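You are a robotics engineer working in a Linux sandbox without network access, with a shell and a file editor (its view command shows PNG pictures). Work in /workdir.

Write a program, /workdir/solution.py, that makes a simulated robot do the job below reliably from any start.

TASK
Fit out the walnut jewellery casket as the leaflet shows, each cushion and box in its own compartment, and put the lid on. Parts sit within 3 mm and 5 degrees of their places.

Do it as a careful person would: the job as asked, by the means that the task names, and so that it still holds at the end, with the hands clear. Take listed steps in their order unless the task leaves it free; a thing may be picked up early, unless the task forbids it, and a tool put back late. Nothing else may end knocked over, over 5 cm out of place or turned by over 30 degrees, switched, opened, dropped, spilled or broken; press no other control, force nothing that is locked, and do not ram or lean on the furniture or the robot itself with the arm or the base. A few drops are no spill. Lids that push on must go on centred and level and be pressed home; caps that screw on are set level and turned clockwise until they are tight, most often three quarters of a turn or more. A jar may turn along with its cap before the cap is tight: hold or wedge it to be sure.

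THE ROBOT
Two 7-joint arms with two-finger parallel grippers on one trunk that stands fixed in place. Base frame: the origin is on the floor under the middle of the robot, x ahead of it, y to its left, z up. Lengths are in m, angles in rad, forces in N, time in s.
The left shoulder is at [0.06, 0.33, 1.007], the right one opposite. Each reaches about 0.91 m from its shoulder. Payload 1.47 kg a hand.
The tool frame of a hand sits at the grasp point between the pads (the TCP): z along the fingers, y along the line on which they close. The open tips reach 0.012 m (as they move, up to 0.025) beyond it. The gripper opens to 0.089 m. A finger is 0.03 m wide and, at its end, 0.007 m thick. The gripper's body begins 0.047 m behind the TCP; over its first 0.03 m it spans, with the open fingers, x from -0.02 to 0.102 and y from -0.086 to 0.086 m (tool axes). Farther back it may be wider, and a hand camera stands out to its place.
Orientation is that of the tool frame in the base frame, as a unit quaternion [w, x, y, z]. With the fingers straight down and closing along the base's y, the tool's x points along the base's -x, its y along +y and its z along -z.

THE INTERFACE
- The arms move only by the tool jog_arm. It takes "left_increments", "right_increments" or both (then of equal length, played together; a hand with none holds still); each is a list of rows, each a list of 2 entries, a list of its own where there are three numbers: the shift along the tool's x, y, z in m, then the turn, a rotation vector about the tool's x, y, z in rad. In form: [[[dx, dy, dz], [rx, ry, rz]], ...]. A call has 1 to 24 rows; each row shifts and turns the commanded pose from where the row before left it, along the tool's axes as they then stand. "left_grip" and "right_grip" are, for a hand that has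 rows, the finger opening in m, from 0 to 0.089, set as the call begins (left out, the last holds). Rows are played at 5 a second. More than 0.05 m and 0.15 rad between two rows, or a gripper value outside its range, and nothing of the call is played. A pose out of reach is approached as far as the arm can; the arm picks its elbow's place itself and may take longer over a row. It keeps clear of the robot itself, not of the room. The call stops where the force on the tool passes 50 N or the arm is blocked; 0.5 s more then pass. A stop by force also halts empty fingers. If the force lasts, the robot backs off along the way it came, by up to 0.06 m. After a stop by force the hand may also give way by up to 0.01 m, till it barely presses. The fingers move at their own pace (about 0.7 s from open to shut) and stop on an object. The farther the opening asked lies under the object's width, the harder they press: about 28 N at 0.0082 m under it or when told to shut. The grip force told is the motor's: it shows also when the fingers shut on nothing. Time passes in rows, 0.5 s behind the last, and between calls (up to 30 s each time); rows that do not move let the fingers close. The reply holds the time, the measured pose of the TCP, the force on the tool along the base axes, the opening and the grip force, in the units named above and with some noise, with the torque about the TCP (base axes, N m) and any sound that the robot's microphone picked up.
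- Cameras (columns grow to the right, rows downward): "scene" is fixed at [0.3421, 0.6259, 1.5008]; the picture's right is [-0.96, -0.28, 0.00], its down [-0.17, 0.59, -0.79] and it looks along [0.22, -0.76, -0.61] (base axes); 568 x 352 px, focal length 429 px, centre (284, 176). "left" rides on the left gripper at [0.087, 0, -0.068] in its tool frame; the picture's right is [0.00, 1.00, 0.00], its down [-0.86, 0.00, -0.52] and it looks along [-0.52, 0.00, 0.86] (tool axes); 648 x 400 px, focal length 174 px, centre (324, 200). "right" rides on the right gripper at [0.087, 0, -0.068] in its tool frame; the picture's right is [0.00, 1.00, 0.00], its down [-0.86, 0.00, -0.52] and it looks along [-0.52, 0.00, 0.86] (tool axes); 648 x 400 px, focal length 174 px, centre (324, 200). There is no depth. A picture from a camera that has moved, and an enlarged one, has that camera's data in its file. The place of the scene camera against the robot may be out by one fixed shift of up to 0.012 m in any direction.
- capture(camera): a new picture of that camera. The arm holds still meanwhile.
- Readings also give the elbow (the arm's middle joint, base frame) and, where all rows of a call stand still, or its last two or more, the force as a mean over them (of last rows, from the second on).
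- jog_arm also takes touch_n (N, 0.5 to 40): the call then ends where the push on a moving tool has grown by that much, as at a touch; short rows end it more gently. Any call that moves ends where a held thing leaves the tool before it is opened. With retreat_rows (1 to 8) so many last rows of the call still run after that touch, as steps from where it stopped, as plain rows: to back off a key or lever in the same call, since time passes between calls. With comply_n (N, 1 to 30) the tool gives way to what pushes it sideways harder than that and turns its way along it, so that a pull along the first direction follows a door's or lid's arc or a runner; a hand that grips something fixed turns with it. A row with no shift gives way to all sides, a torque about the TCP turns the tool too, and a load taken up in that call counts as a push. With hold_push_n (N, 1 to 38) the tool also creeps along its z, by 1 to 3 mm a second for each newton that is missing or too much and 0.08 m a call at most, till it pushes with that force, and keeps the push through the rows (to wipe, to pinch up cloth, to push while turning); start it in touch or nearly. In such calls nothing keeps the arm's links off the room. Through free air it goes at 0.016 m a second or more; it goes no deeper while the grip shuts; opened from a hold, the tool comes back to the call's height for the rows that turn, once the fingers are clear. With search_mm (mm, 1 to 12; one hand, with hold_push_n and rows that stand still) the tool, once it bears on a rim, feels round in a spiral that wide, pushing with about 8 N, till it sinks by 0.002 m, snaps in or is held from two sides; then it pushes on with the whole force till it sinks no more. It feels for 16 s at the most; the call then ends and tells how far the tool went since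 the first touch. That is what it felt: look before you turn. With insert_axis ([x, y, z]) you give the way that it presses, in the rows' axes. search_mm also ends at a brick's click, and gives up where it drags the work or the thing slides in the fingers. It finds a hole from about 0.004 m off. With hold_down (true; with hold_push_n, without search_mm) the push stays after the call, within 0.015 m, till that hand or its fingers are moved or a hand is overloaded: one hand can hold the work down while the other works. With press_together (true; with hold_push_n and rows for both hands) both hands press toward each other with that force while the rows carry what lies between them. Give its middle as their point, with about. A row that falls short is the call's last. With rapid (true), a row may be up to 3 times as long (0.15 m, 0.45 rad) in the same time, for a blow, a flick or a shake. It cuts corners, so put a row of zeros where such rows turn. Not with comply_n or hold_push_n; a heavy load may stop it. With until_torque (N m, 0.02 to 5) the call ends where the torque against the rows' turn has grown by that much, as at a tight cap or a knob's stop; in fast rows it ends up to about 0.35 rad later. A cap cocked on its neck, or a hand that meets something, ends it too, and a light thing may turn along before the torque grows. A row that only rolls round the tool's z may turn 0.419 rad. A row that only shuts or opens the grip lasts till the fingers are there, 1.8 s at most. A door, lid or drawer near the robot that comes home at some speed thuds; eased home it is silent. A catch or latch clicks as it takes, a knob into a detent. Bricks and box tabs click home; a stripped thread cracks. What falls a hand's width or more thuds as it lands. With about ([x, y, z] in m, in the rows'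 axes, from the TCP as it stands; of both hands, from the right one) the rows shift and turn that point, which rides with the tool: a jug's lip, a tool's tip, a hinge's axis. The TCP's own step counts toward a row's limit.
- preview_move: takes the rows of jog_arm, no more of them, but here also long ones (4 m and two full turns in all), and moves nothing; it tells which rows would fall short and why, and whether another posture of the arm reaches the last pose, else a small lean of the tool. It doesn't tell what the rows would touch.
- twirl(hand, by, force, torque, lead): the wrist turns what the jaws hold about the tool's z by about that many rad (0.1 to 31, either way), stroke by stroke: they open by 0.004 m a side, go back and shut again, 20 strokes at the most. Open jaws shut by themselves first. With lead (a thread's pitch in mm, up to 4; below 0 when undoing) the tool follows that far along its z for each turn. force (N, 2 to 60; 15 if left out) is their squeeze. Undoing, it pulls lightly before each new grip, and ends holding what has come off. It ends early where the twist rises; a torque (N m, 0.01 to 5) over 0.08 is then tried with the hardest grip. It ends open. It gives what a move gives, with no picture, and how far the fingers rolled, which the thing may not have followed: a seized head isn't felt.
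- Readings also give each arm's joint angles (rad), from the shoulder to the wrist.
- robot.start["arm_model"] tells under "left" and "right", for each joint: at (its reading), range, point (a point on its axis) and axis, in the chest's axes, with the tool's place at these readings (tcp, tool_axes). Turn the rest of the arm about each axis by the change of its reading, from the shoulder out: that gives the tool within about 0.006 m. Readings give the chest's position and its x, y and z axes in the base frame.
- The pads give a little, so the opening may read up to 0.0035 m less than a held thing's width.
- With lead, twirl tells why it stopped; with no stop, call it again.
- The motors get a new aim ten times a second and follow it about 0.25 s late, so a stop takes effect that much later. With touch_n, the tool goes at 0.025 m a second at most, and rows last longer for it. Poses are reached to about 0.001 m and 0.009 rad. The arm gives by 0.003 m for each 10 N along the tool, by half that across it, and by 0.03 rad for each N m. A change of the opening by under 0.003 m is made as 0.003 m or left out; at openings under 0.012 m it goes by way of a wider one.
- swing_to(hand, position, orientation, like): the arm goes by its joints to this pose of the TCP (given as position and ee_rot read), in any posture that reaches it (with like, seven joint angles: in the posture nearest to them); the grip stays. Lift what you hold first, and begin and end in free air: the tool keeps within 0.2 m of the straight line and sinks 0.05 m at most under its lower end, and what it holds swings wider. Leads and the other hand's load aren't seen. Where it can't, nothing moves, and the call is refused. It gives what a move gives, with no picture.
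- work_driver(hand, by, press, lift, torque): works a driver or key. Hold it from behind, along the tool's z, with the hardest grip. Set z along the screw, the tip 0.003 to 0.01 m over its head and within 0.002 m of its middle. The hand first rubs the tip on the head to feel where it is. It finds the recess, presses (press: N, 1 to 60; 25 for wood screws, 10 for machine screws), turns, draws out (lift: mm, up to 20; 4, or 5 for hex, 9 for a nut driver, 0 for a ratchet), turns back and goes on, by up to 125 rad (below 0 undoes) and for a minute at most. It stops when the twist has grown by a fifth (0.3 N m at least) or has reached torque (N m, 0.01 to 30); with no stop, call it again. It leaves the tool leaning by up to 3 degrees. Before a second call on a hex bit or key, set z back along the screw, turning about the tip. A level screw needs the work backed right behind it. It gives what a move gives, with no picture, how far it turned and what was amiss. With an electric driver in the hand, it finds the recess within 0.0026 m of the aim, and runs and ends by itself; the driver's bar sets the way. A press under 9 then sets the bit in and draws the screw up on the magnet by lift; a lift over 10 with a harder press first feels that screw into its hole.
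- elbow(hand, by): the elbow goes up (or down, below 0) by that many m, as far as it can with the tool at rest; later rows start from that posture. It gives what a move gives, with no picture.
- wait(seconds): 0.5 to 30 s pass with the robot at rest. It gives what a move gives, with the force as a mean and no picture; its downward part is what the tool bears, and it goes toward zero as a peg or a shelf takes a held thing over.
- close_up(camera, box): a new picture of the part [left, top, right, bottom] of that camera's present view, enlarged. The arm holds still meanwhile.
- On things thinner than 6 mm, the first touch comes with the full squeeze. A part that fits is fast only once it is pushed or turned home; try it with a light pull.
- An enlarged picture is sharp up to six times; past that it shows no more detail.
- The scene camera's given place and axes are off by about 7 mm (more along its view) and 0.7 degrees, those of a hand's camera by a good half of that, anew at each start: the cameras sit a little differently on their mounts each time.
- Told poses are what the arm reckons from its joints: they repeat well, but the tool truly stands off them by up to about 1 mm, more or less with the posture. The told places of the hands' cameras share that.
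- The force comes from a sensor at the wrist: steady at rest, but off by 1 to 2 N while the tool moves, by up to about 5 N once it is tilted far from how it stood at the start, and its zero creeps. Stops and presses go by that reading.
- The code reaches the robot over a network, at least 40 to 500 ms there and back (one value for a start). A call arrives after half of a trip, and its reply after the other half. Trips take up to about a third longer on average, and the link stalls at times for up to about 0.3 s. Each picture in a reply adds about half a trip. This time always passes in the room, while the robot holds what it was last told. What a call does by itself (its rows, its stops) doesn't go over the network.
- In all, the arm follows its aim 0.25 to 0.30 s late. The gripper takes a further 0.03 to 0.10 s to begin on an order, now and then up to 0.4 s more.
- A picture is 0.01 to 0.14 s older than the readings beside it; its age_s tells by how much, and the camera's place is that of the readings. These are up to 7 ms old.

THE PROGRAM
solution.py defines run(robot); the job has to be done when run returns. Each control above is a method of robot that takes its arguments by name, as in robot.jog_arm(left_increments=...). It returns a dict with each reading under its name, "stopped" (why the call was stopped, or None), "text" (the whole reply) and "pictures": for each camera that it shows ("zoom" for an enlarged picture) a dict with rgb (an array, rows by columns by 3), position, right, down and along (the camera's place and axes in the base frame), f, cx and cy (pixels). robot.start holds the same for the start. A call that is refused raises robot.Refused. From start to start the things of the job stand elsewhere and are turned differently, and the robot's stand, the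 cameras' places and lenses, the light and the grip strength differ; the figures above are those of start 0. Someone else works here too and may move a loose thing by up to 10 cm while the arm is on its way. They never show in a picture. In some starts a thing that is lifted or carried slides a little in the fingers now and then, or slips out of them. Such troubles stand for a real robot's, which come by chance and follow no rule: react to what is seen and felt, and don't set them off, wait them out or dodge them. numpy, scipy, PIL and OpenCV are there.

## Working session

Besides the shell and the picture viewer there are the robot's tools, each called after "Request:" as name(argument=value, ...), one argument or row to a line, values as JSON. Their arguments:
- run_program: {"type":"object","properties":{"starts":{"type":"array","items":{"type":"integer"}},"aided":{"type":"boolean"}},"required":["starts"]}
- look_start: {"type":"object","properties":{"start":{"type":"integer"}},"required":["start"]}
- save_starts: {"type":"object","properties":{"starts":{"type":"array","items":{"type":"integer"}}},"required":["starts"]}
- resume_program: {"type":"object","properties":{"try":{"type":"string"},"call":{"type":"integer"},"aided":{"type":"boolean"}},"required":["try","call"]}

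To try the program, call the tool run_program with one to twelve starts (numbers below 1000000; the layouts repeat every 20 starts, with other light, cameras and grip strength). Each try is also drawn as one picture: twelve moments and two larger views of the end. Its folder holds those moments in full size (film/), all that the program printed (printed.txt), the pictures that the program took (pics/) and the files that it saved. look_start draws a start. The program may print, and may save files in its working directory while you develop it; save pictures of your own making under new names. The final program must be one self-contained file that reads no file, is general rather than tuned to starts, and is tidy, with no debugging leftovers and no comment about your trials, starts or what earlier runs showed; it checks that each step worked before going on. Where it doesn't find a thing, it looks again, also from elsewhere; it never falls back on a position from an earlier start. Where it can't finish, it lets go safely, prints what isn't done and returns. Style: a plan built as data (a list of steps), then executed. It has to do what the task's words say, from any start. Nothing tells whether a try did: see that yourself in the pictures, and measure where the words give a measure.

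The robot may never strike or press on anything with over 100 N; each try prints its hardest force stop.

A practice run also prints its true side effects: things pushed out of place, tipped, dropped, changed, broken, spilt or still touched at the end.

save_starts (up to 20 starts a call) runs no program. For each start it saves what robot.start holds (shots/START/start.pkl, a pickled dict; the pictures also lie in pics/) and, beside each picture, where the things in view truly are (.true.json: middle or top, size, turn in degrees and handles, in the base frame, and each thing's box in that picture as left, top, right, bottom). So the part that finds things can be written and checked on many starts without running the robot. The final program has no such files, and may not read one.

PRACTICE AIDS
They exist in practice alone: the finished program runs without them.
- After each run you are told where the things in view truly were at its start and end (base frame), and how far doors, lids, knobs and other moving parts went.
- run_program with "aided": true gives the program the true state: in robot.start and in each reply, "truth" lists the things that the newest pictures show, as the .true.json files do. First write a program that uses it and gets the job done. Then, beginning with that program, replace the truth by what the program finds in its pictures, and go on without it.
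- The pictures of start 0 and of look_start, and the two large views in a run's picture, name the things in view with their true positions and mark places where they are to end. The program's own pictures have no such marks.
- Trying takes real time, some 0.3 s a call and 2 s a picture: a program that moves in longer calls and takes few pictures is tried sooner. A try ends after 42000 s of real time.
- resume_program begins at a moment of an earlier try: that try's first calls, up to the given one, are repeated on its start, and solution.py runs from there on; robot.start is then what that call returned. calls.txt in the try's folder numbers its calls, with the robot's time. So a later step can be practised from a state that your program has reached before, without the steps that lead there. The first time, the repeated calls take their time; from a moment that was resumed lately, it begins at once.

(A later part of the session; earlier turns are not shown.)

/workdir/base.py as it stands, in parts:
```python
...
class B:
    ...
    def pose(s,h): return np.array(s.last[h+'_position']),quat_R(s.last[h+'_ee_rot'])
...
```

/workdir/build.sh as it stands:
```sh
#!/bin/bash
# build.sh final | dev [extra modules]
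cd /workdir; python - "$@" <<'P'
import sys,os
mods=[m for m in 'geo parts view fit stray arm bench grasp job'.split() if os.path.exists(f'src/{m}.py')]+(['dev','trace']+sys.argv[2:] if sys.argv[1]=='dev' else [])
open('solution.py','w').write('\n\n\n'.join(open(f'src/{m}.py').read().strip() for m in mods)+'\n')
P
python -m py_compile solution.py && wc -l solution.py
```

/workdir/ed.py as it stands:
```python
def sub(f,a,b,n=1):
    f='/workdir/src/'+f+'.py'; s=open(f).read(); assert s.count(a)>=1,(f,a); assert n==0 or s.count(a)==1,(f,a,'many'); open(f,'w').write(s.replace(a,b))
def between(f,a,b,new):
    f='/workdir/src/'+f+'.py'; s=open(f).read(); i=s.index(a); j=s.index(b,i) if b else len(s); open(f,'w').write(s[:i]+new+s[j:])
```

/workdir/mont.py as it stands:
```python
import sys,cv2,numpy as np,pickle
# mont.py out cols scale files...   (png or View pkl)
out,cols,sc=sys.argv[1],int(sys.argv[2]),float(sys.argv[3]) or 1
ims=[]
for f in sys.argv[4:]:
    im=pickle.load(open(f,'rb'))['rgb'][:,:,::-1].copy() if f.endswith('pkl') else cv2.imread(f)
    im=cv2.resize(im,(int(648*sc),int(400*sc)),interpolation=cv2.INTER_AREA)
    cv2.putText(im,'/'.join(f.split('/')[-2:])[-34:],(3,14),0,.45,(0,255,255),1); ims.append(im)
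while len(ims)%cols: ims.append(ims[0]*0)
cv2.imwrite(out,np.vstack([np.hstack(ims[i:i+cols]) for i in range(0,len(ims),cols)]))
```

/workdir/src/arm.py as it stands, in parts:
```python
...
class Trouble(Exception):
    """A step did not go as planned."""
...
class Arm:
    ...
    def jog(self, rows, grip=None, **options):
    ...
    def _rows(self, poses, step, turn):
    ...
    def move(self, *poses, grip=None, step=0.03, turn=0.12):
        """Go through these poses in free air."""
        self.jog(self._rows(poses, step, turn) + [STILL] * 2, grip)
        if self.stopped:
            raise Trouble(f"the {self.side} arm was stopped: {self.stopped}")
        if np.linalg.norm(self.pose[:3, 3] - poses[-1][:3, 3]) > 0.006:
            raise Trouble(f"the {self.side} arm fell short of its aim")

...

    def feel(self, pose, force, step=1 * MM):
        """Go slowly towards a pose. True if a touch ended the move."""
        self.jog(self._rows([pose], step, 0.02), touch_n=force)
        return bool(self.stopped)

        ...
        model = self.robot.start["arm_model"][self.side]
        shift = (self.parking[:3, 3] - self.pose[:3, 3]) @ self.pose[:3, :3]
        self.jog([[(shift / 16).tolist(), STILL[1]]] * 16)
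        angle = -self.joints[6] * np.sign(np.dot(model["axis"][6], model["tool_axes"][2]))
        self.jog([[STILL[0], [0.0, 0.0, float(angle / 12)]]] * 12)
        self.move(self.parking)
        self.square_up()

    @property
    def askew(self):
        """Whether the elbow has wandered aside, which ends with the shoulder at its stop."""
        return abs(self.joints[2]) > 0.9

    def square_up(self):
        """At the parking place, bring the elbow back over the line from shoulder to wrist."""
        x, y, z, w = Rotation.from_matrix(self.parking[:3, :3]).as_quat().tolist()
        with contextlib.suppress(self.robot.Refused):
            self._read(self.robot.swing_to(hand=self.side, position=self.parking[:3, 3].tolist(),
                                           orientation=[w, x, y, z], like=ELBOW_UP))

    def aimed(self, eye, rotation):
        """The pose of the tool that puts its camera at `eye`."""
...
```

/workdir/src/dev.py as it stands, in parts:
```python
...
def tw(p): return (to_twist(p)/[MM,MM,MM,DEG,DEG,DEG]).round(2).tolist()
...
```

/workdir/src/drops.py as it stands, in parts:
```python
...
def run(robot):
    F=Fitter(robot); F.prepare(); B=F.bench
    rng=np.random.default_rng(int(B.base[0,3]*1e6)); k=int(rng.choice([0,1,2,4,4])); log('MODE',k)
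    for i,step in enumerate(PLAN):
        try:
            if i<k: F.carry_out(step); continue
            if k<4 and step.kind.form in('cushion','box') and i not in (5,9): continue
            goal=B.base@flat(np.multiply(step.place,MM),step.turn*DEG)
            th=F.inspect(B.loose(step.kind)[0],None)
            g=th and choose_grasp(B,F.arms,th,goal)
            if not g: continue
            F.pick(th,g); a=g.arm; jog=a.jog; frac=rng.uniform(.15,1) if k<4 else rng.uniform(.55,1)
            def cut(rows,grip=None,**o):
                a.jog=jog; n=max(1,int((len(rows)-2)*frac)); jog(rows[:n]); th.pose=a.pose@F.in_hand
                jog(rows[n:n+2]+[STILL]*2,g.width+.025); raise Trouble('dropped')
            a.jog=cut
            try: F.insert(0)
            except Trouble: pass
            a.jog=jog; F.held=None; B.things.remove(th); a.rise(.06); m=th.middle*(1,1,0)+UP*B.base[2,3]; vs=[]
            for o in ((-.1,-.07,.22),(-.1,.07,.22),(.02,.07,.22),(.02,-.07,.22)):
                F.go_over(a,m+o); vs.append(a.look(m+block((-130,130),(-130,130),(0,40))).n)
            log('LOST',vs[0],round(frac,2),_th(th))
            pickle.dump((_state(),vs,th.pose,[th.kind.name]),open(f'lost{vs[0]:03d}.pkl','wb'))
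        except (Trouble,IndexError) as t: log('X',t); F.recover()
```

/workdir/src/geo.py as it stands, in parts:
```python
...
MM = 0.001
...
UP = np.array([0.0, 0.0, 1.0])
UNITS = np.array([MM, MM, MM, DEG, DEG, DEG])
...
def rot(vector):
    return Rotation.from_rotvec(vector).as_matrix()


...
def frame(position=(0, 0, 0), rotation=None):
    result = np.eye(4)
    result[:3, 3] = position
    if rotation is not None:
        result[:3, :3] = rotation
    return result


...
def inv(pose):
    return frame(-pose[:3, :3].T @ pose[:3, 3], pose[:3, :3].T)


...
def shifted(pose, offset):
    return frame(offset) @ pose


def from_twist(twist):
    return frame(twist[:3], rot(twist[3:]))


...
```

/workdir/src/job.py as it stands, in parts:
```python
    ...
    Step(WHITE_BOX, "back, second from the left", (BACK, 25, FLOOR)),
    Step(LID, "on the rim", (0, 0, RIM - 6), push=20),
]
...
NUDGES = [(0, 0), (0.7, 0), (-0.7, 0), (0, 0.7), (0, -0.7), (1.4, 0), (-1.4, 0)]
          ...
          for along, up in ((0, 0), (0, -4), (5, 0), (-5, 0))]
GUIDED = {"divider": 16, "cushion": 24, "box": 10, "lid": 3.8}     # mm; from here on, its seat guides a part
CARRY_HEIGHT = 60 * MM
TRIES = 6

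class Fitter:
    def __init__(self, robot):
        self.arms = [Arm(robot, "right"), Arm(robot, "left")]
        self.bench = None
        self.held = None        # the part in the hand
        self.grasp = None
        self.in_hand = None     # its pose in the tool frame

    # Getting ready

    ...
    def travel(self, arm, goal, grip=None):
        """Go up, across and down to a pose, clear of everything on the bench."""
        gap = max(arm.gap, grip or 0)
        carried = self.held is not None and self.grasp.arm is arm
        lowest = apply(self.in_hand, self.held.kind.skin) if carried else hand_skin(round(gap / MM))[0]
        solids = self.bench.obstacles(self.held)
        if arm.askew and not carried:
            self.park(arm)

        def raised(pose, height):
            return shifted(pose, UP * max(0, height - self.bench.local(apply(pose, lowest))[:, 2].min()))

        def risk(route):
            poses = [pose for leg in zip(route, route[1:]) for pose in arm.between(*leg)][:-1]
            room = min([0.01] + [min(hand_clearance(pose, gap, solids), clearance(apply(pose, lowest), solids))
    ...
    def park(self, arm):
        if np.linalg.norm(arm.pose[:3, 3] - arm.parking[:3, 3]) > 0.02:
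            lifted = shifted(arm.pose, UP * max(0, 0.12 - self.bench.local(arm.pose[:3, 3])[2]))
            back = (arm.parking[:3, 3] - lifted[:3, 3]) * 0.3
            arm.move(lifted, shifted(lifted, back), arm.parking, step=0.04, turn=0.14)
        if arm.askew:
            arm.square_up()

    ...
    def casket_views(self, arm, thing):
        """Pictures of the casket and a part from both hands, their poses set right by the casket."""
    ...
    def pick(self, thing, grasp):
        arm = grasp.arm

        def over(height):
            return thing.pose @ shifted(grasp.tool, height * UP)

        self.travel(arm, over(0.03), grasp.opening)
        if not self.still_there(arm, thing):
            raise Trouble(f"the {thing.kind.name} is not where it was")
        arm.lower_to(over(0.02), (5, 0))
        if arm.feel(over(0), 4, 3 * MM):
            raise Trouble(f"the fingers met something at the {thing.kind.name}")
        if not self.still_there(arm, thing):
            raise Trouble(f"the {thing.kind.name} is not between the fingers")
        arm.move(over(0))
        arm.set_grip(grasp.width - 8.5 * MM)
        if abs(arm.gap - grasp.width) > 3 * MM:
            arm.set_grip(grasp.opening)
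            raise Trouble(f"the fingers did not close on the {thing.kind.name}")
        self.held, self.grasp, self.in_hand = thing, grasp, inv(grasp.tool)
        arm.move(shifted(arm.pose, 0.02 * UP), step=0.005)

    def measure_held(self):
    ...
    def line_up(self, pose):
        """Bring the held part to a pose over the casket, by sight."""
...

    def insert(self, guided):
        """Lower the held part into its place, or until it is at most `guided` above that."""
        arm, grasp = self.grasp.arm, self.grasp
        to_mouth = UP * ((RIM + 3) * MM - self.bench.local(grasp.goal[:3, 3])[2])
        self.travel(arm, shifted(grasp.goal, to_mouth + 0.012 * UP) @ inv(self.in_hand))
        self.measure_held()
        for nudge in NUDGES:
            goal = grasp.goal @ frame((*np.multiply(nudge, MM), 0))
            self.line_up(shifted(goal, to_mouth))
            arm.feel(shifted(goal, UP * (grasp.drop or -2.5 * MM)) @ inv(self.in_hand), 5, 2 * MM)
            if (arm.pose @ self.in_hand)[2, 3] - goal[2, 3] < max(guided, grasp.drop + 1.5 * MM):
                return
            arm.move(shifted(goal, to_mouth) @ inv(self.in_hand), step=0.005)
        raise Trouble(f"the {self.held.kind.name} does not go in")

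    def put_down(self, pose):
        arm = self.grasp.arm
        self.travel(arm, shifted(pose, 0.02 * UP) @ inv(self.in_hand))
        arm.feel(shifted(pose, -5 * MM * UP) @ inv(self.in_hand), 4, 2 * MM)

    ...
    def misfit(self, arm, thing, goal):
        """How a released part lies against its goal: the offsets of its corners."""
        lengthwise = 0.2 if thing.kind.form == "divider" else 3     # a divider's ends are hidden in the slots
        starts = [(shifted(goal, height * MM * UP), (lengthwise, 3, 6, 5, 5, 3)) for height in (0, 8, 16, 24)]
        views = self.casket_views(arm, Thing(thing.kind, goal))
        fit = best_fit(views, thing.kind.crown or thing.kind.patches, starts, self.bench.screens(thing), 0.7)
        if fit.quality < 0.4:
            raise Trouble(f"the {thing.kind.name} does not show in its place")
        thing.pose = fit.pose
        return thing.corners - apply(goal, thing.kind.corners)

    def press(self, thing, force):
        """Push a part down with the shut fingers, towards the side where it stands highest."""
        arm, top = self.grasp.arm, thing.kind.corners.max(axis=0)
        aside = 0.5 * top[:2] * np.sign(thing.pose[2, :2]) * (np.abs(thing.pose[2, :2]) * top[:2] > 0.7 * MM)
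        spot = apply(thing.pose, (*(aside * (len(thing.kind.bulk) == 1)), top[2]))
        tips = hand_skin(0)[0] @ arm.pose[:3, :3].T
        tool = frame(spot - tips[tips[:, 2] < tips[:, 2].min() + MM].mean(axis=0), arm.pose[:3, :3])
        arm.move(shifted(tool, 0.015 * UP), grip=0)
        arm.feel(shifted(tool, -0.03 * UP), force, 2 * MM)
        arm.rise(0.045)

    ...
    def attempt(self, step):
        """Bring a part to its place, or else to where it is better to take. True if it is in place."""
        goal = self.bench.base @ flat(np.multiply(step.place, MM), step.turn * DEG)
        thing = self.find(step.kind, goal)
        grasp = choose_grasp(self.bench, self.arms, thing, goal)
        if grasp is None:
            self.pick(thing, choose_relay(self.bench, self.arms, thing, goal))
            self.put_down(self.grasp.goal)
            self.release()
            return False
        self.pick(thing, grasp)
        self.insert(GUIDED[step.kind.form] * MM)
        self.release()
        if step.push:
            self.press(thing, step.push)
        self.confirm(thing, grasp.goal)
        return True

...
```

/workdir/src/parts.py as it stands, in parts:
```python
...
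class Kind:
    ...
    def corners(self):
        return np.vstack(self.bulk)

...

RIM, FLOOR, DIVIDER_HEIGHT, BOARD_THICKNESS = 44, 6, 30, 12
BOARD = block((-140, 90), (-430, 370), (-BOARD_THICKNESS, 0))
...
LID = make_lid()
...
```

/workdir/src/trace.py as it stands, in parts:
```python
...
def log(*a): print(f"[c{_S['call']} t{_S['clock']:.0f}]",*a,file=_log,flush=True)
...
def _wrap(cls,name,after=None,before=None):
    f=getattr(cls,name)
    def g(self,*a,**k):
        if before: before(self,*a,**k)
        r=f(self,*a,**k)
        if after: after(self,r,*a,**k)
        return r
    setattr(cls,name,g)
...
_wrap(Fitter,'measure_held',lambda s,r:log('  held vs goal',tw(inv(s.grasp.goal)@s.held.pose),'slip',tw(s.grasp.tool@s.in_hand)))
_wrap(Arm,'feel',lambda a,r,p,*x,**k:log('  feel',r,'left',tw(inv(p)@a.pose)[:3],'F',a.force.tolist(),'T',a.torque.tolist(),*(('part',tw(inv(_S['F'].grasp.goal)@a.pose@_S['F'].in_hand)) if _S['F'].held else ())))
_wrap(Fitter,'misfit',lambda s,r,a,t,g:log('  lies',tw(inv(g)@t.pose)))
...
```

View /workdir/start0/pics/000_scene.png

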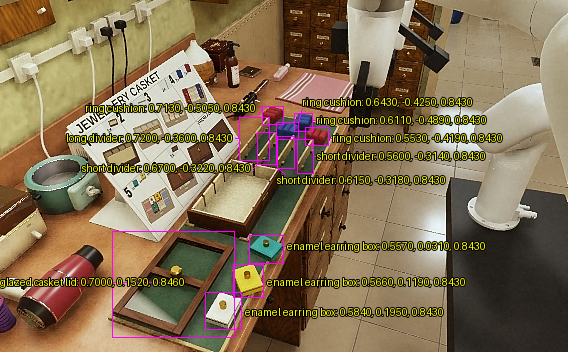

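```bash
cd /workdir && cat > /tmp/e1.py <<'P'
import sys; sys.path.insert(0,'/workdir')
from ed import *
sub('arm','''    def feel(self, pose, force, step=1 * MM):
        """Go slowly towards a pose. True if a touch ended the move."""
        self.jog(self._rows([pose], step, 0.02), touch_n=force)
''','''    def feel(self, *poses, force, step=2 * MM):
        """Go slowly through these poses. True if a touch ended the move."""
        self.jog(self._rows(poses, step, 0.02), touch_n=force)
''')
sub('job','arm.feel(over(0), 4, 3 * MM)','arm.feel(over(0), force=4, step=3 * MM)')
sub('job','@ inv(self.in_hand), 4, 2 * MM)','@ inv(self.in_hand), force=4)')
sub('job','arm.feel(shifted(tool, -0.03 * UP), force, 2 * MM)','arm.feel(shifted(tool, -0.03 * UP), force=force)')
sub('job','GUIDED = {"divider": 16,','GUIDED = {"divider": 5,')
between('job','    def insert(self, guided):','    def put_down','''    def insert(self):
        """Lower the held part into its place, or at least so far that its seat guides it."""
        arm, grasp, kind = self.grasp.arm, self.grasp, self.held.kind
        self.travel(arm, shifted(entry_path(kind, grasp)[0], 0.012 * UP) @ inv(self.in_hand))
        self.measure_held()
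        for nudge in NUDGES:
            mouth, *way_in = [pose @ frame((*np.multiply(nudge, MM), 0)) for pose in entry_path(kind, grasp)]
            self.line_up(mouth)
            arm.feel(*(pose @ inv(self.in_hand) for pose in way_in), force=8 if kind.form == "divider" else 5)
            if (arm.pose @ self.in_hand - grasp.goal)[2, 3] < max(GUIDED[kind.form] * MM, grasp.drop + 1.5 * MM):
                return
            arm.move(mouth @ inv(self.in_hand), step=0.005)
        raise Trouble(f"the {kind.name} does not go in")

''')
sub('job','self.insert(GUIDED[step.kind.form] * MM)','self.insert()')
sub('job','''class Fitter:
''','''def entry_path(kind, grasp):
    """The poses through which a part goes from over the rim into its place.

    A divider dips in with the end by the fingers first and backs that end
    against the wall, so that its far end cannot catch on the rim.
    """
    if kind.form != "divider":
        mouth = (LID_LIP if kind is LID else RIM - FLOOR) + 3
        return [shifted(grasp.goal, height * UP) for height in (mouth * MM, grasp.drop or -2.5 * MM)]
    near = np.copysign(kind.corners[:, 0].max(), grasp.tool[0, 3])
    return [grasp.goal @ frame((near + np.sign(near) * back * MM, 0, height * MM), rot([0, rise * MM / near / 2, 0]))
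            @ frame((-near, 0, 0)) for back, height, rise in DIVIDER_ENTRY]


class Fitter:
''')
sub('job','CARRY_HEIGHT =','''DIVIDER_ENTRY = [(-0.9, 41, 5), (-0.9, 35.5, 5), (1.4, 35.5, 5), (1.4, 35.4, 5), (1.4, 30.5, 5), (0.5, 22, 0),
                 (0.5, -2.5, 0)]
CARRY_HEIGHT =''')
sub('job','(0, 0, RIM - 6)','(0, 0, RIM - LID_LIP)')
sub('parts','RIM, FLOOR, DIVIDER_HEIGHT, BOARD_THICKNESS = 44, 6, 30, 12','RIM, FLOOR, LID_LIP, BOARD_THICKNESS = 44, 6, 6, 12')
between('job','        lengthwise = 0.2 if','        views = self.casket_views(arm, Thing','''        divider = thing.kind.form == "divider"
        spread = (0.2 if divider else 3, 3, 6, 5, 5, 3)     # a divider's ends are hidden in the slots
        lies = [(0, 0), (8, 0), (16, 0), (24, 0)] + [(12, 7), (12, -7), (18, 14), (18, -14)] * divider
        starts = [(goal @ from_twist(UNITS * (0, 0, height, 0, pitch, 0)), spread) for height, pitch in lies]
''')
sub('job','if fit.quality < 0.4:','if fit.quality < (0.55 if divider else 0.4):')
between('arm','    @property\n    def askew','    def square_up','''    @property
    def skew(self):
        """How far the elbow has wandered aside, which ends with the shoulder at its stop."""
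        return abs(self.joints[2])

''')
sub('job','if arm.askew and not carried','if arm.skew > 0.9 and not carried')
sub('job','if arm.askew:','if arm.skew > 0.2:')
sub('trace',"_wrap(Arm,'feel',lambda a,r,p,*x,**k:log('  feel',r,'left',tw(inv(p)@a.pose)","_wrap(Arm,'feel',lambda a,r,*p,**k:log('  feel',r,'left',tw(inv(p[-1])@a.pose)")
sub('drops','F.insert(0)','F.insert()')
P
python /tmp/e1.py && grep -n DIVIDER_HEIGHT src/*.py; ./build.sh dev
```

```text
1545 solution.py
```

Request:
run_program(
  starts=[120,121,122,123,126,128],
)

```text
start 120: the program ran to its end; ended at 867 s after 440 calls; force stops 0; side effects: none; picture: runs/016_start120/film.png
truly, at the start (base frame, m): long divider middle [0.72, -0.36, 0.854], turned -94.0 degrees; short divider middle [0.67, -0.322, 0.854], turned -94.0 degrees; short divider middle [0.615, -0.318, 0.854], turned -94.0 degrees; short divider middle [0.56, -0.314, 0.854], turned -94.0 degrees; ring cushion middle [0.553, -0.419, 0.854], turned -94.0 degrees; ring cushion middle [0.713, -0.505, 0.854], turned 166.0 degrees; ring cushion middle [0.643, -0.425, 0.854], turned -94.0 degrees; ring cushion middle [0.611, -0.489, 0.854], turned 0.0 degrees; enamel earring box middle [0.584, 0.195, 0.855], turned -4.0 degrees; enamel earring box middle [0.566, 0.119, 0.855], turned 38.0 degrees; enamel earring box middle [0.557, 0.031, 0.855], turned -107.0 degrees; glazed casket lid middle [0.7, 0.152, 0.857], turned -94.0 degrees; walnut jewellery casket middle [0.671, -0.101, 0.861], turned -94.0 degrees; casket work board middle [0.645, -0.13, 0.838], turned -94.0 degrees; wide middle drawer middle [0.671, 0.064, 0.724], slid to 0.0 (shut 0.0, open 0.24)
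truly, at the end (base frame, m): long divider middle [0.672, -0.1, 0.86], turned -94.0 degrees; short divider middle [0.672, -0.101, 0.86], turned 176.0 degrees; short divider middle [0.675, -0.051, 0.86], turned 176.0 degrees; short divider middle [0.669, -0.151, 0.86], turned 176.0 degrees; ring cushion middle [0.709, -0.028, 0.86], turned -94.0 degrees; ring cushion middle [0.646, -0.023, 0.86], turned -94.0 degrees; ring cushion middle [0.635, -0.173, 0.86], turned -94.0 degrees; ring cushion middle [0.698, -0.178, 0.86], turned 86.0 degrees; enamel earring box middle [0.705, -0.077, 0.861], turned 86.0 degrees; enamel earring box middle [0.702, -0.129, 0.861], turned 86.0 degrees; enamel earring box middle [0.643, -0.073, 0.861], turned -94.0 degrees; glazed casket lid middle [0.672, -0.102, 0.895], turned -94.0 degrees
truly, parts that move: wide middle drawer slides from 0 (shut) to 240 (open) mm: 0 at the start, 0 to 0 on the way, 0 at the end; hair dryer switch turns from 0 (shut) to 50 (open) degrees: -0 at the start, -0 to -0 on the way, -0 at the end; roller drawer slides from 0 (shut) to 240 (open) mm: 0 at the start, 0 to 0 on the way, 0 at the end; curling wand switch turns from 0 (shut) to 50 (open) degrees: -0 at the start, -0 to -0 on the way, -0 at the end
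The casket is fitted out and its lid is on.

start 121: the program ran to its end; ended at 701 s after 433 calls; force stops 0; side effects: none; picture: runs/016_start121/film.png
truly, at the start (base frame, m): long divider middle [0.699, -0.208, 0.841], turned -89.0 degrees; short divider middle [0.646, -0.174, 0.841], turned -89.0 degrees; short divider middle [0.591, -0.176, 0.841], turned -89.0 degrees; short divider middle [0.536, -0.177, 0.841], turned -89.0 degrees; ring cushion middle [0.538, -0.282, 0.841], turned -89.0 degrees; ring cushion middle [0.656, -0.365, 0.841], turned -43.0 degrees; ring cushion middle [0.628, -0.28, 0.841], turned -89.0 degrees; ring cushion middle [0.571, -0.398, 0.838], turned 11.0 degrees; enamel earring box middle [0.514, 0.362, 0.841], turned -156.0 degrees; enamel earring box middle [0.507, 0.258, 0.841], turned 56.0 degrees; enamel earring box middle [0.517, 0.143, 0.841], turned 1.0 degrees; glazed casket lid middle [0.632, 0.3, 0.844], turned -89.0 degrees; walnut jewellery casket middle [0.627, 0.045, 0.848], turned -89.0 degrees; casket work board middle [0.603, 0.015, 0.825], turned -89.0 degrees
truly, at the end (base frame, m): long divider middle [0.628, 0.045, 0.847], turned 91.0 degrees; short divider middle [0.628, 0.045, 0.847], turned -178.0 degrees; short divider middle [0.629, -0.005, 0.847], turned -178.0 degrees; short divider middle [0.627, 0.095, 0.847], turned -178.0 degrees; ring cushion middle [0.594, 0.119, 0.847], turned -89.0 degrees; ring cushion middle [0.657, 0.121, 0.847], turned -89.0 degrees; ring cushion middle [0.661, -0.029, 0.847], turned -89.0 degrees; ring cushion middle [0.598, -0.031, 0.847], turned 92.0 degrees; enamel earring box middle [0.658, 0.071, 0.847], turned 91.0 degrees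; enamel earring box middle [0.659, 0.02, 0.847], turned -89.0 degrees; enamel earring box middle [0.595, 0.069, 0.847], turned -89.0 degrees; glazed casket lid middle [0.628, 0.045, 0.882], turned -89.0 degrees; rose face cloth middle [0.624, -0.603, 0.817], its own corners [[0.738, -0.736, 0.817], [0.758, -0.498, 0.817], [0.517, -0.476, 0.817], [0.498, -0.714, 0.817]], 100% lying open
truly, parts that move: wide middle drawer slides from 0 (shut) to 240 (open) mm: 0 at the start, 0 to 0 on the way, 0 at the end; wax heat dial turns from 0 (shut) to 140 (open) degrees: 0 at the start, 0 to 0 on the way, 0 at the end; roller drawer slides from 0 (shut) to 240 (open) mm: 0 at the start, 0 to 0 on the way, 0 at the end; hair dryer switch turns from 0 (shut) to 50 (open) degrees: -0 at the start, -0 to -0 on the way, -0 at the end; curling wand switch turns from 0 (shut) to 50 (open) degrees: -0 at the start, -0 to -0 on the way, -0 at the end
The casket is fitted out and its lid is on.

start 122: the program ran to its end; ended at 846 s after 455 calls; force stops 0; side effects: none; picture: runs/016_start122/film.png
truly, at the start (base frame, m): long divider middle [0.716, -0.212, 0.845], turned -86.0 degrees; short divider middle [0.662, -0.18, 0.845], turned -86.0 degrees; short divider middle [0.607, -0.184, 0.845], turned -86.0 degrees; short divider middle [0.552, -0.187, 0.845], turned -86.0 degrees; ring cushion middle [0.521, 0.027, 0.845], turned -12.0 degrees; ring cushion middle [0.653, -0.358, 0.845], turned -86.0 degrees; ring cushion middle [0.619, -0.293, 0.845], turned -12.0 degrees; ring cushion middle [0.586, -0.406, 0.841], turned 96.0 degrees; enamel earring box middle [0.496, 0.362, 0.845], turned -99.0 degrees; enamel earring box middle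 [0.514, 0.267, 0.845], turned 125.0 degrees; enamel earring box middle [0.522, 0.132, 0.845], turned 4.0 degrees; glazed casket lid middle [0.63, 0.294, 0.848], turned -86.0 degrees; walnut jewellery casket middle [0.635, 0.038, 0.852], turned -86.0 degrees; casket work board middle [0.613, 0.007, 0.828], turned -86.0 degrees
truly, at the end (base frame, m): long divider middle [0.635, 0.039, 0.851], turned -86.0 degrees; short divider middle [0.633, 0.089, 0.851], turned -176.0 degrees; short divider middle [0.636, 0.039, 0.851], turned -176.0 degrees; short divider middle [0.639, -0.011, 0.851], turned -176.0 degrees; ring cushion middle [0.663, 0.115, 0.851], turned -86.0 degrees; ring cushion middle [0.599, 0.111, 0.851], turned -86.0 degrees; ring cushion middle [0.609, -0.039, 0.851], turned -86.0 degrees; ring cushion middle [0.671, -0.035, 0.851], turned 94.0 degrees; enamel earring box middle [0.665, 0.066, 0.851], turned 93.0 degrees; enamel earring box middle [0.668, 0.015, 0.851], turned 93.0 degrees; enamel earring box middle [0.602, 0.061, 0.851], turned -87.0 degrees; glazed casket lid middle [0.636, 0.038, 0.886], turned -87.0 degrees
truly, parts that move: wide middle drawer slides from 0 (shut) to 240 (open) mm: 0 at the start, 0 to 0 on the way, 0 at the end; curling wand switch turns from 0 (shut) to 50 (open) degrees: -0 at the start, -0 to -0 on the way, -0 at the end; roller drawer slides from 0 (shut) to 240 (open) mm: 0 at the start, 0 to 0 on the way, 0 at the end; cream drawer slides from 0 (shut) to 240 (open) mm: 0 at the start, 0 to 0 on the way, 0 at the end
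The casket is fitted out and its lid is on.

start 123: the program ran to its end; ended at 950 s after 467 calls; force stops 0; side effects: none; picture: runs/016_start123/film.png
truly, at the start (base frame, m): long divider middle [0.699, -0.142, 0.843], turned -84.0 degrees; short divider middle [0.643, -0.112, 0.843], turned -84.0 degrees; short divider middle [0.588, -0.118, 0.843], turned -84.0 degrees; short divider middle [0.534, -0.124, 0.843], turned -84.0 degrees; ring cushion middle [0.545, -0.228, 0.843], turned -84.0 degrees; ring cushion middle [0.642, -0.29, 0.843], turned -84.0 degrees; ring cushion middle [0.506, -0.016, 0.843], turned 19.0 degrees; ring cushion middle [0.552, -0.3, 0.843], turned -84.0 degrees; enamel earring box middle [0.471, 0.355, 0.844], turned -74.0 degrees; enamel earring box middle [0.472, 0.257, 0.844], turned -9.0 degrees; enamel earring box middle [0.476, 0.173, 0.844], turned 16.0 degrees; glazed casket lid middle [0.591, 0.36, 0.846], turned -84.0 degrees; walnut jewellery casket middle [0.607, 0.105, 0.85], turned -84.0 degrees; casket work board middle [0.586, 0.073, 0.827], turned -84.0 degrees
truly, at the end (base frame, m): long divider middle [0.607, 0.106, 0.849], turned -84.0 degrees; short divider middle [0.613, 0.056, 0.849], turned -174.0 degrees; short divider middle [0.608, 0.106, 0.849], turned -174.0 degrees; short divider middle [0.603, 0.156, 0.849], turned -174.0 degrees; ring cushion middle [0.63, 0.183, 0.849], turned -84.0 degrees; ring cushion middle [0.568, 0.177, 0.849], turned -84.0 degrees; ring cushion middle [0.584, 0.027, 0.849], turned 96.0 degrees; ring cushion middle [0.645, 0.034, 0.849], turned -84.0 degrees; enamel earring box middle [0.636, 0.134, 0.85], turned 96.0 degrees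; enamel earring box middle [0.641, 0.083, 0.85], turned -85.0 degrees; enamel earring box middle [0.573, 0.127, 0.85], turned -84.0 degrees; glazed casket lid middle [0.608, 0.105, 0.884], turned -84.0 degrees; rose face cloth middle [0.656, -0.542, 0.819], its own corners [[0.78, -0.665, 0.819], [0.781, -0.426, 0.819], [0.539, -0.423, 0.819], [0.539, -0.662, 0.819]], 100% lying open
truly, parts that move: wide middle drawer slides from 0 (shut) to 240 (open) mm: 0 at the start, 0 to 0 on the way, 0 at the end; wax heat dial turns from 0 (shut) to 140 (open) degrees: 0 at the start, 0 to 0 on the way, 0 at the end; hair dryer switch turns from 0 (shut) to 50 (open) degrees: -0 at the start, -0 to -0 on the way, -0 at the end; curling wand switch turns from 0 (shut) to 50 (open) degrees: -0 at the start, -0 to -0 on the way, -0 at the end; clip drawer slides from 0 (shut) to 240 (open) mm: 0 at the start, 0 to 0 on the way, 0 at the end
yellow box, back, third from the left: the left arm was stopped: stopped in row 7 (left hand): the h
The casket is fitted out and its lid is on.

start 126: the program ran to its end; ended at 897 s after 487 calls; force stops 0; side effects: none; picture: runs/016_start126/film.png
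truly, at the start (base frame, m): long divider middle [0.716, -0.125, 0.851], turned -85.0 degrees; short divider middle [0.661, -0.095, 0.851], turned -85.0 degrees; short divider middle [0.607, -0.1, 0.851], turned -85.0 degrees; short divider middle [0.552, -0.105, 0.851], turned -85.0 degrees; ring cushion middle [0.561, -0.21, 0.851], turned -85.0 degrees; ring cushion middle [0.733, -0.297, 0.851], turned 110.0 degrees; ring cushion middle [0.768, -0.179, 0.845], turned -178.0 degrees; ring cushion middle [0.645, -0.28, 0.851], turned -165.0 degrees; enamel earring box middle [0.483, 0.493, 0.847], turned -77.0 degrees; enamel earring box middle [0.503, 0.307, 0.851], turned 5.0 degrees; enamel earring box middle [0.512, 0.213, 0.851], turned 5.0 degrees; glazed casket lid middle [0.616, 0.378, 0.854], turned -85.0 degrees; walnut jewellery casket middle [0.628, 0.123, 0.858], turned -85.0 degrees; casket work board middle [0.606, 0.091, 0.835], turned -85.0 degrees
truly, at the end (base frame, m): long divider middle [0.629, 0.123, 0.857], turned -85.0 degrees; short divider middle [0.634, 0.074, 0.857], turned -175.0 degrees; short divider middle [0.629, 0.123, 0.857], turned -175.0 degrees; short divider middle [0.625, 0.173, 0.857], turned 5.0 degrees; ring cushion middle [0.561, -0.21, 0.851], turned -85.0 degrees; ring cushion middle [0.733, -0.297, 0.851], turned 110.0 degrees; ring cushion middle [0.667, 0.051, 0.857], turned -85.0 degrees; ring cushion middle [0.662, -0.03, 0.856], turned -105.0 degrees; enamel earring box middle [0.483, 0.493, 0.847], turned -78.0 degrees; enamel earring box middle [0.503, 0.307, 0.851], turned 5.0 degrees; enamel earring box middle [0.512, 0.213, 0.851], turned 5.0 degrees; glazed casket lid middle [0.616, 0.378, 0.854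], turned -85.0 degrees; rose face cloth middle [0.669, -0.525, 0.827], its own corners [[0.791, -0.649, 0.827], [0.795, -0.41, 0.827], [0.554, -0.404, 0.827], [0.55, -0.643, 0.827]], 100% lying open
truly, parts that move: wide middle drawer slides from 0 (shut) to 240 (open) mm: 0 at the start, 0 to 0 on the way, 0 at the end; roller drawer slides from 0 (shut) to 240 (open) mm: 0 at the start, 0 to 0 on the way, 0 at the end; curling wand switch turns from 0 (shut) to 50 (open) degrees: -0 at the start, -0 to -0 on the way, -0 at the end
short divider, middle slots: the right arm was stopped: stopped in row 7 (right hand): the held thin
blue cushion, back right: the right arm was stopped: stopped in row 19 (right hand): the held thing 
blue cushion, back right: the blue cushion is not where it was
blue cushion, front right: no blue cushion was found
blue cushion, front right: no blue cushion was found
blue cushion, front right: no blue cushion was found
blue cushion, front right: the blue cushion is not where it was
blue cushion, front right: no blue cushion was found
blue cushion, front right: no blue cushion was found
Stopped: gave up after 6 tries. Not done: blue cushion, front right; red cushion, back left; red cus

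start 128: the program ran to its end; ended at 761 s after 474 calls; force stops 0; side effects: none; picture: runs/016_start128/film.png
truly, at the start (base frame, m): long divider middle [0.7, -0.127, 0.855], turned -86.0 degrees; short divider middle [0.645, -0.096, 0.855], turned -86.0 degrees; short divider middle [0.591, -0.1, 0.855], turned -86.0 degrees; short divider middle [0.536, -0.103, 0.855], turned -86.0 degrees; ring cushion middle [0.543, -0.208, 0.855], turned -86.0 degrees; ring cushion middle [0.745, -0.297, 0.853], turned 61.0 degrees; ring cushion middle [0.633, -0.202, 0.855], turned -86.0 degrees; ring cushion middle [0.532, -0.321, 0.853], turned 42.0 degrees; enamel earring box middle [0.483, 0.473, 0.856], turned 100.0 degrees; enamel earring box middle [0.482, 0.346, 0.856], turned 75.0 degrees; enamel earring box middle [0.503, 0.215, 0.856], turned 4.0 degrees; glazed casket lid middle [0.61, 0.378, 0.858], turned -86.0 degrees; walnut jewellery casket middle [0.617, 0.123, 0.862], turned -86.0 degrees; casket work board middle [0.595, 0.091, 0.839], turned -86.0 degrees; roller drawer middle [0.629, -0.215, 0.707], slid to 0.0 (shut 0.0, open 0.24)
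truly, at the end (base frame, m): long divider middle [0.618, 0.123, 0.861], turned -86.0 degrees; short divider middle [0.622, 0.073, 0.861], turned -176.0 degrees; short divider middle [0.619, 0.123, 0.861], turned -176.0 degrees; short divider middle [0.615, 0.173, 0.861], turned 4.0 degrees; ring cushion middle [0.644, 0.201, 0.861], turned -86.0 degrees; ring cushion middle [0.582, 0.196, 0.861], turned 94.0 degrees; ring cushion middle [0.592, 0.045, 0.861], turned -86.0 degrees; ring cushion middle [0.654, 0.051, 0.861], turned 93.0 degrees; enamel earring box middle [0.648, 0.15, 0.862], turned 94.0 degrees; enamel earring box middle [0.651, 0.1, 0.862], turned 93.0 degrees; enamel earring box middle [0.586, 0.145, 0.862], turned -86.0 degrees; glazed casket lid middle [0.618, 0.122, 0.896], turned -86.0 degrees; rose face cloth middle [0.643, -0.525, 0.831], its own corners [[0.763, -0.653, 0.831], [0.772, -0.414, 0.831], [0.53, -0.402, 0.831], [0.521, -0.641, 0.831]], 100% lying open
truly, parts that move: roller drawer slides from 0 (shut) to 240 (open) mm: 0 at the start, 0 to 0 on the way, 0 at the end; wide middle drawer slides from 0 (shut) to 240 (open) mm: 0 at the start, 0 to 0 on the way, 0 at the end; curling wand switch turns from 0 (shut) to 50 (open) degrees: -0 at the start, -0 to -0 on the way, -0 at the end; clip drawer slides from 0 (shut) to 240 (open) mm: 0 at the start, 0 to 0 on the way, 0 at the end; cream drawer slides from 0 (shut) to 240 (open) mm: 0 at the start, 0 to 0 on the way, 0 at the end
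The casket is fitted out and its lid is on.
```

```bash
cd /workdir && ls runs/016_start126 | grep -v -E '^(v|f|u)[0-9]' ; cat runs/016_start126/printed.txt | head -5; for s in 120 121 122 123 126 128; do echo "== $s"; grep -E "STEP|feel.*part|TROUBLE|lies|LOST" runs/016_start$s/log.txt | sed -E 's/left \[[^]]*\] F/F/; s/T \[[^]]*\]//' | awk '/STEP/{printf "\n%s %s: ",$4,$5} /feel/{n=split($0,a,"part"); split(a[2],b,","); printf "feel(%s,%s) ",$4,b[3]} /lies/{printf "lies(%s%s%s) ",$4,$5,$6} /TROUBLE/{printf "TR "} /LOST/{printf "LOST "}'; echo; done
```

```text
calls.txt
film
film.png
log.txt
lost047.pkl
lost079.pkl
pics
printed.txt
solution.py
short divider, middle slots: the right arm was stopped: stopped in row 7 (right hand): the held thin
blue cushion, back right: the right arm was stopped: stopped in row 19 (right hand): the held thing 
blue cushion, back right: the blue cushion is not where it was
blue cushion, front right: no blue cushion was found
blue cushion, front right: no blue cushion was found
== 120

long divider,: feel(False, -0.11) lies([0.03,0.38,0.02,) 
short divider,: lies(rightstoppedin) feel(True, 13.52) feel(False, -0.34) lies([-0.0,-0.47,-0.11,) 
short divider,: feel(False, -0.38) lies([-0.0,-0.45,-0.06,) 
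short divider,: feel(False, -0.37) lies([-0.02,-0.26,-0.01,) 
blue cushion,: feel(False, 22.08) lies([0.38,0.19,0.05,) 
blue cushion,: feel(False, 19.84) lies([-0.64,-0.28,-0.25,) 
red cushion,: feel(False, 20.87) lies([0.61,-0.03,0.3,) 
red cushion,: feel(False, 20.62) lies([0.17,0.34,-0.3,) 
teal box,: lies(rightstoppedin) feel(True, 0.42) lies([-0.09,-0.71,0.12,) 
yellow box,: lies(rightstoppedin) feel(True, 0.03) lies([-0.27,1.08,-0.43,) 
white box,: feel(False, 0.03) lies([0.32,-1.3,0.09,) 
lid, on: feel(False, 0.32) lies(leftstoppedin) lies([0.39,0.44,0.37,) 
== 121

long divider,: feel(False, -0.24) lies([-0.05,0.33,0.0,) 
short divider,: feel(False, -0.09) lies([-0.01,0.18,-0.06,) 
short divider,: feel(False, 0.2) lies([-0.02,-0.04,0.04,) 
short divider,: feel(False, 0.52) lies([-0.04,-0.37,0.0,) 
blue cushion,: feel(False, 21.34) lies([-0.07,0.35,0.22,) 
blue cushion,: feel(False, 20.47) lies([0.16,-0.96,0.25,) 
red cushion,: feel(False, 21.15) lies([-0.01,-0.06,0.28,) 
red cushion,: feel(False, 21.46) lies([-0.12,-1.06,-0.46,) 
teal box,: lies(leftstoppedin) feel(True, 0.57) lies([-0.31,-0.51,0.36,) 
yellow box,: feel(False, 0.28) lies([-0.27,-0.38,-0.14,) 
white box,: lies(leftstoppedin) feel(True, 0.32) lies([0.05,0.41,0.01,) 
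lid, on: feel(False, 0.38) lies(leftstoppedin) lies([0.46,-0.24,0.42,) 
== 122

long divider,: feel(False, 0.12) lies([0.14,0.39,-0.32,) 
short divider,: feel(False, -0.07) lies([-0.01,-0.5,-0.08,) 
short divider,: feel(False, -0.21) lies([-0.01,-0.34,-0.06,) 
short divider,: feel(False, -0.27) lies([-0.01,-0.34,-0.01,) 
blue cushion,: feel(False, 20.76) lies([-0.38,-0.3,0.06,) 
blue cushion,: feel(False, 20.21) lies([-0.17,-0.66,-0.07,) 
red cushion,: feel(False, 23.49) lies([0.56,0.14,-0.36,) 
red cushion,: feel(False, 20.39) lies([0.1,-0.28,-0.07,) lies(rightstoppedin) lies([-0.37,-0.82,-0.39,) 
teal box,: lies(leftstoppedin) feel(True, 0.31) lies([-0.61,-0.88,0.55,) 
yellow box,: feel(False, 0.7) lies([-0.01,-0.14,-0.16,) 
white box,: lies(leftstoppedin) feel(True, 1.78) lies([0.26,1.45,-0.06,) 
lid, on: lies(leftstoppedin) feel(True, 0.57) lies(leftstoppedin) lies([-0.27,-1.02,0.74,) 
== 123

long divider,: feel(False, 0.26) lies([0.09,-0.42,-0.14,) 
short divider,: feel(False, -0.2) lies([0.0,0.36,-0.05,) 
short divider,: feel(False, -0.11) lies([-0.02,0.62,0.06,) 
short divider,: feel(False, 0.47) lies([-0.02,0.38,0.0,) 
blue cushion,: feel(False, 21.53) lies([-0.71,0.02,0.12,) 
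blue cushion,: feel(False, 22.83) lies([0.49,0.61,0.22,) 
red cushion,: feel(False, 20.8) lies([-0.58,0.34,-0.19,) 
red cushion,: feel(False, 21.23) lies([-0.07,-0.66,-0.03,) 
teal box,: lies(leftstoppedin) feel(True, 0.53) lies([-0.47,-0.4,0.56,) 
yellow box,: TR LOST lies(leftstoppedin) feel(True, 0.29) lies([0.04,0.28,-0.59,) 
white box,: feel(False, 0.16) lies([0.15,-0.33,0.11,) 
lid, on: feel(False, -0.33) lies(leftstoppedin) lies([0.75,0.58,-0.31,) 
== 126

long divider,: feel(False, -0.0) lies([0.06,-0.5,-0.16,) 
short divider,: feel(False, 0.3) lies([-0.01,-0.01,-0.05,) 
short divider,: TR LOST feel(False, -0.2) lies([-0.01,-0.05,0.05,) 
short divider,: feel(False, -0.04) lies([-0.0,-0.19,0.01,) 
blue cushion,: TR LOST TR feel(False, 24.1) lies([-0.24,0.1,0.32,) 
blue cushion,: TR TR TR TR TR TR TR 
== 128

long divider,: feel(False, 0.21) lies([0.02,-0.33,0.07,) 
short divider,: feel(False, 0.01) lies([-0.0,0.48,-0.05,) 
short divider,: feel(False, 0.11) lies([-0.01,0.41,0.15,) 
short divider,: lies(leftstoppedin) feel(True, 37.74) feel(False, -0.13) lies([0.02,-0.08,0.06,) 
blue cushion,: feel(False, 20.55) lies([0.17,-0.6,-0.01,) 
blue cushion,: feel(False, 20.78) lies([0.16,-1.02,0.01,) 
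red cushion,: feel(False, 21.52) lies([-0.42,0.62,0.04,) 
red cushion,: feel(False, 21.09) lies([-0.83,1.49,-0.76,) 
teal box,: feel(False, 0.35) lies([-1.08,-0.68,0.05,) lies(leftstoppedin) lies([0.16,-1.4,0.68,) 
yellow box,: lies(leftstoppedin) feel(True, 0.2) lies([-0.12,-0.52,-0.07,) 
white box,: lies(leftstoppedin) feel(True, -0.02) lies([0.02,-0.21,0.15,) 
lid, on: feel(False, -0.19) lies(leftstoppedin) lies([0.34,0.43,-0.51,) 
```

```bash
cd /workdir; ls runs/*/lost*.pkl | wc -l; python mont.py v/a.png 2 1 runs/016_start126/v047.pkl runs/016_start126/v049.pkl runs/016_start126/v079.pkl runs/016_start126/v081.pkl
```

```text
37
```

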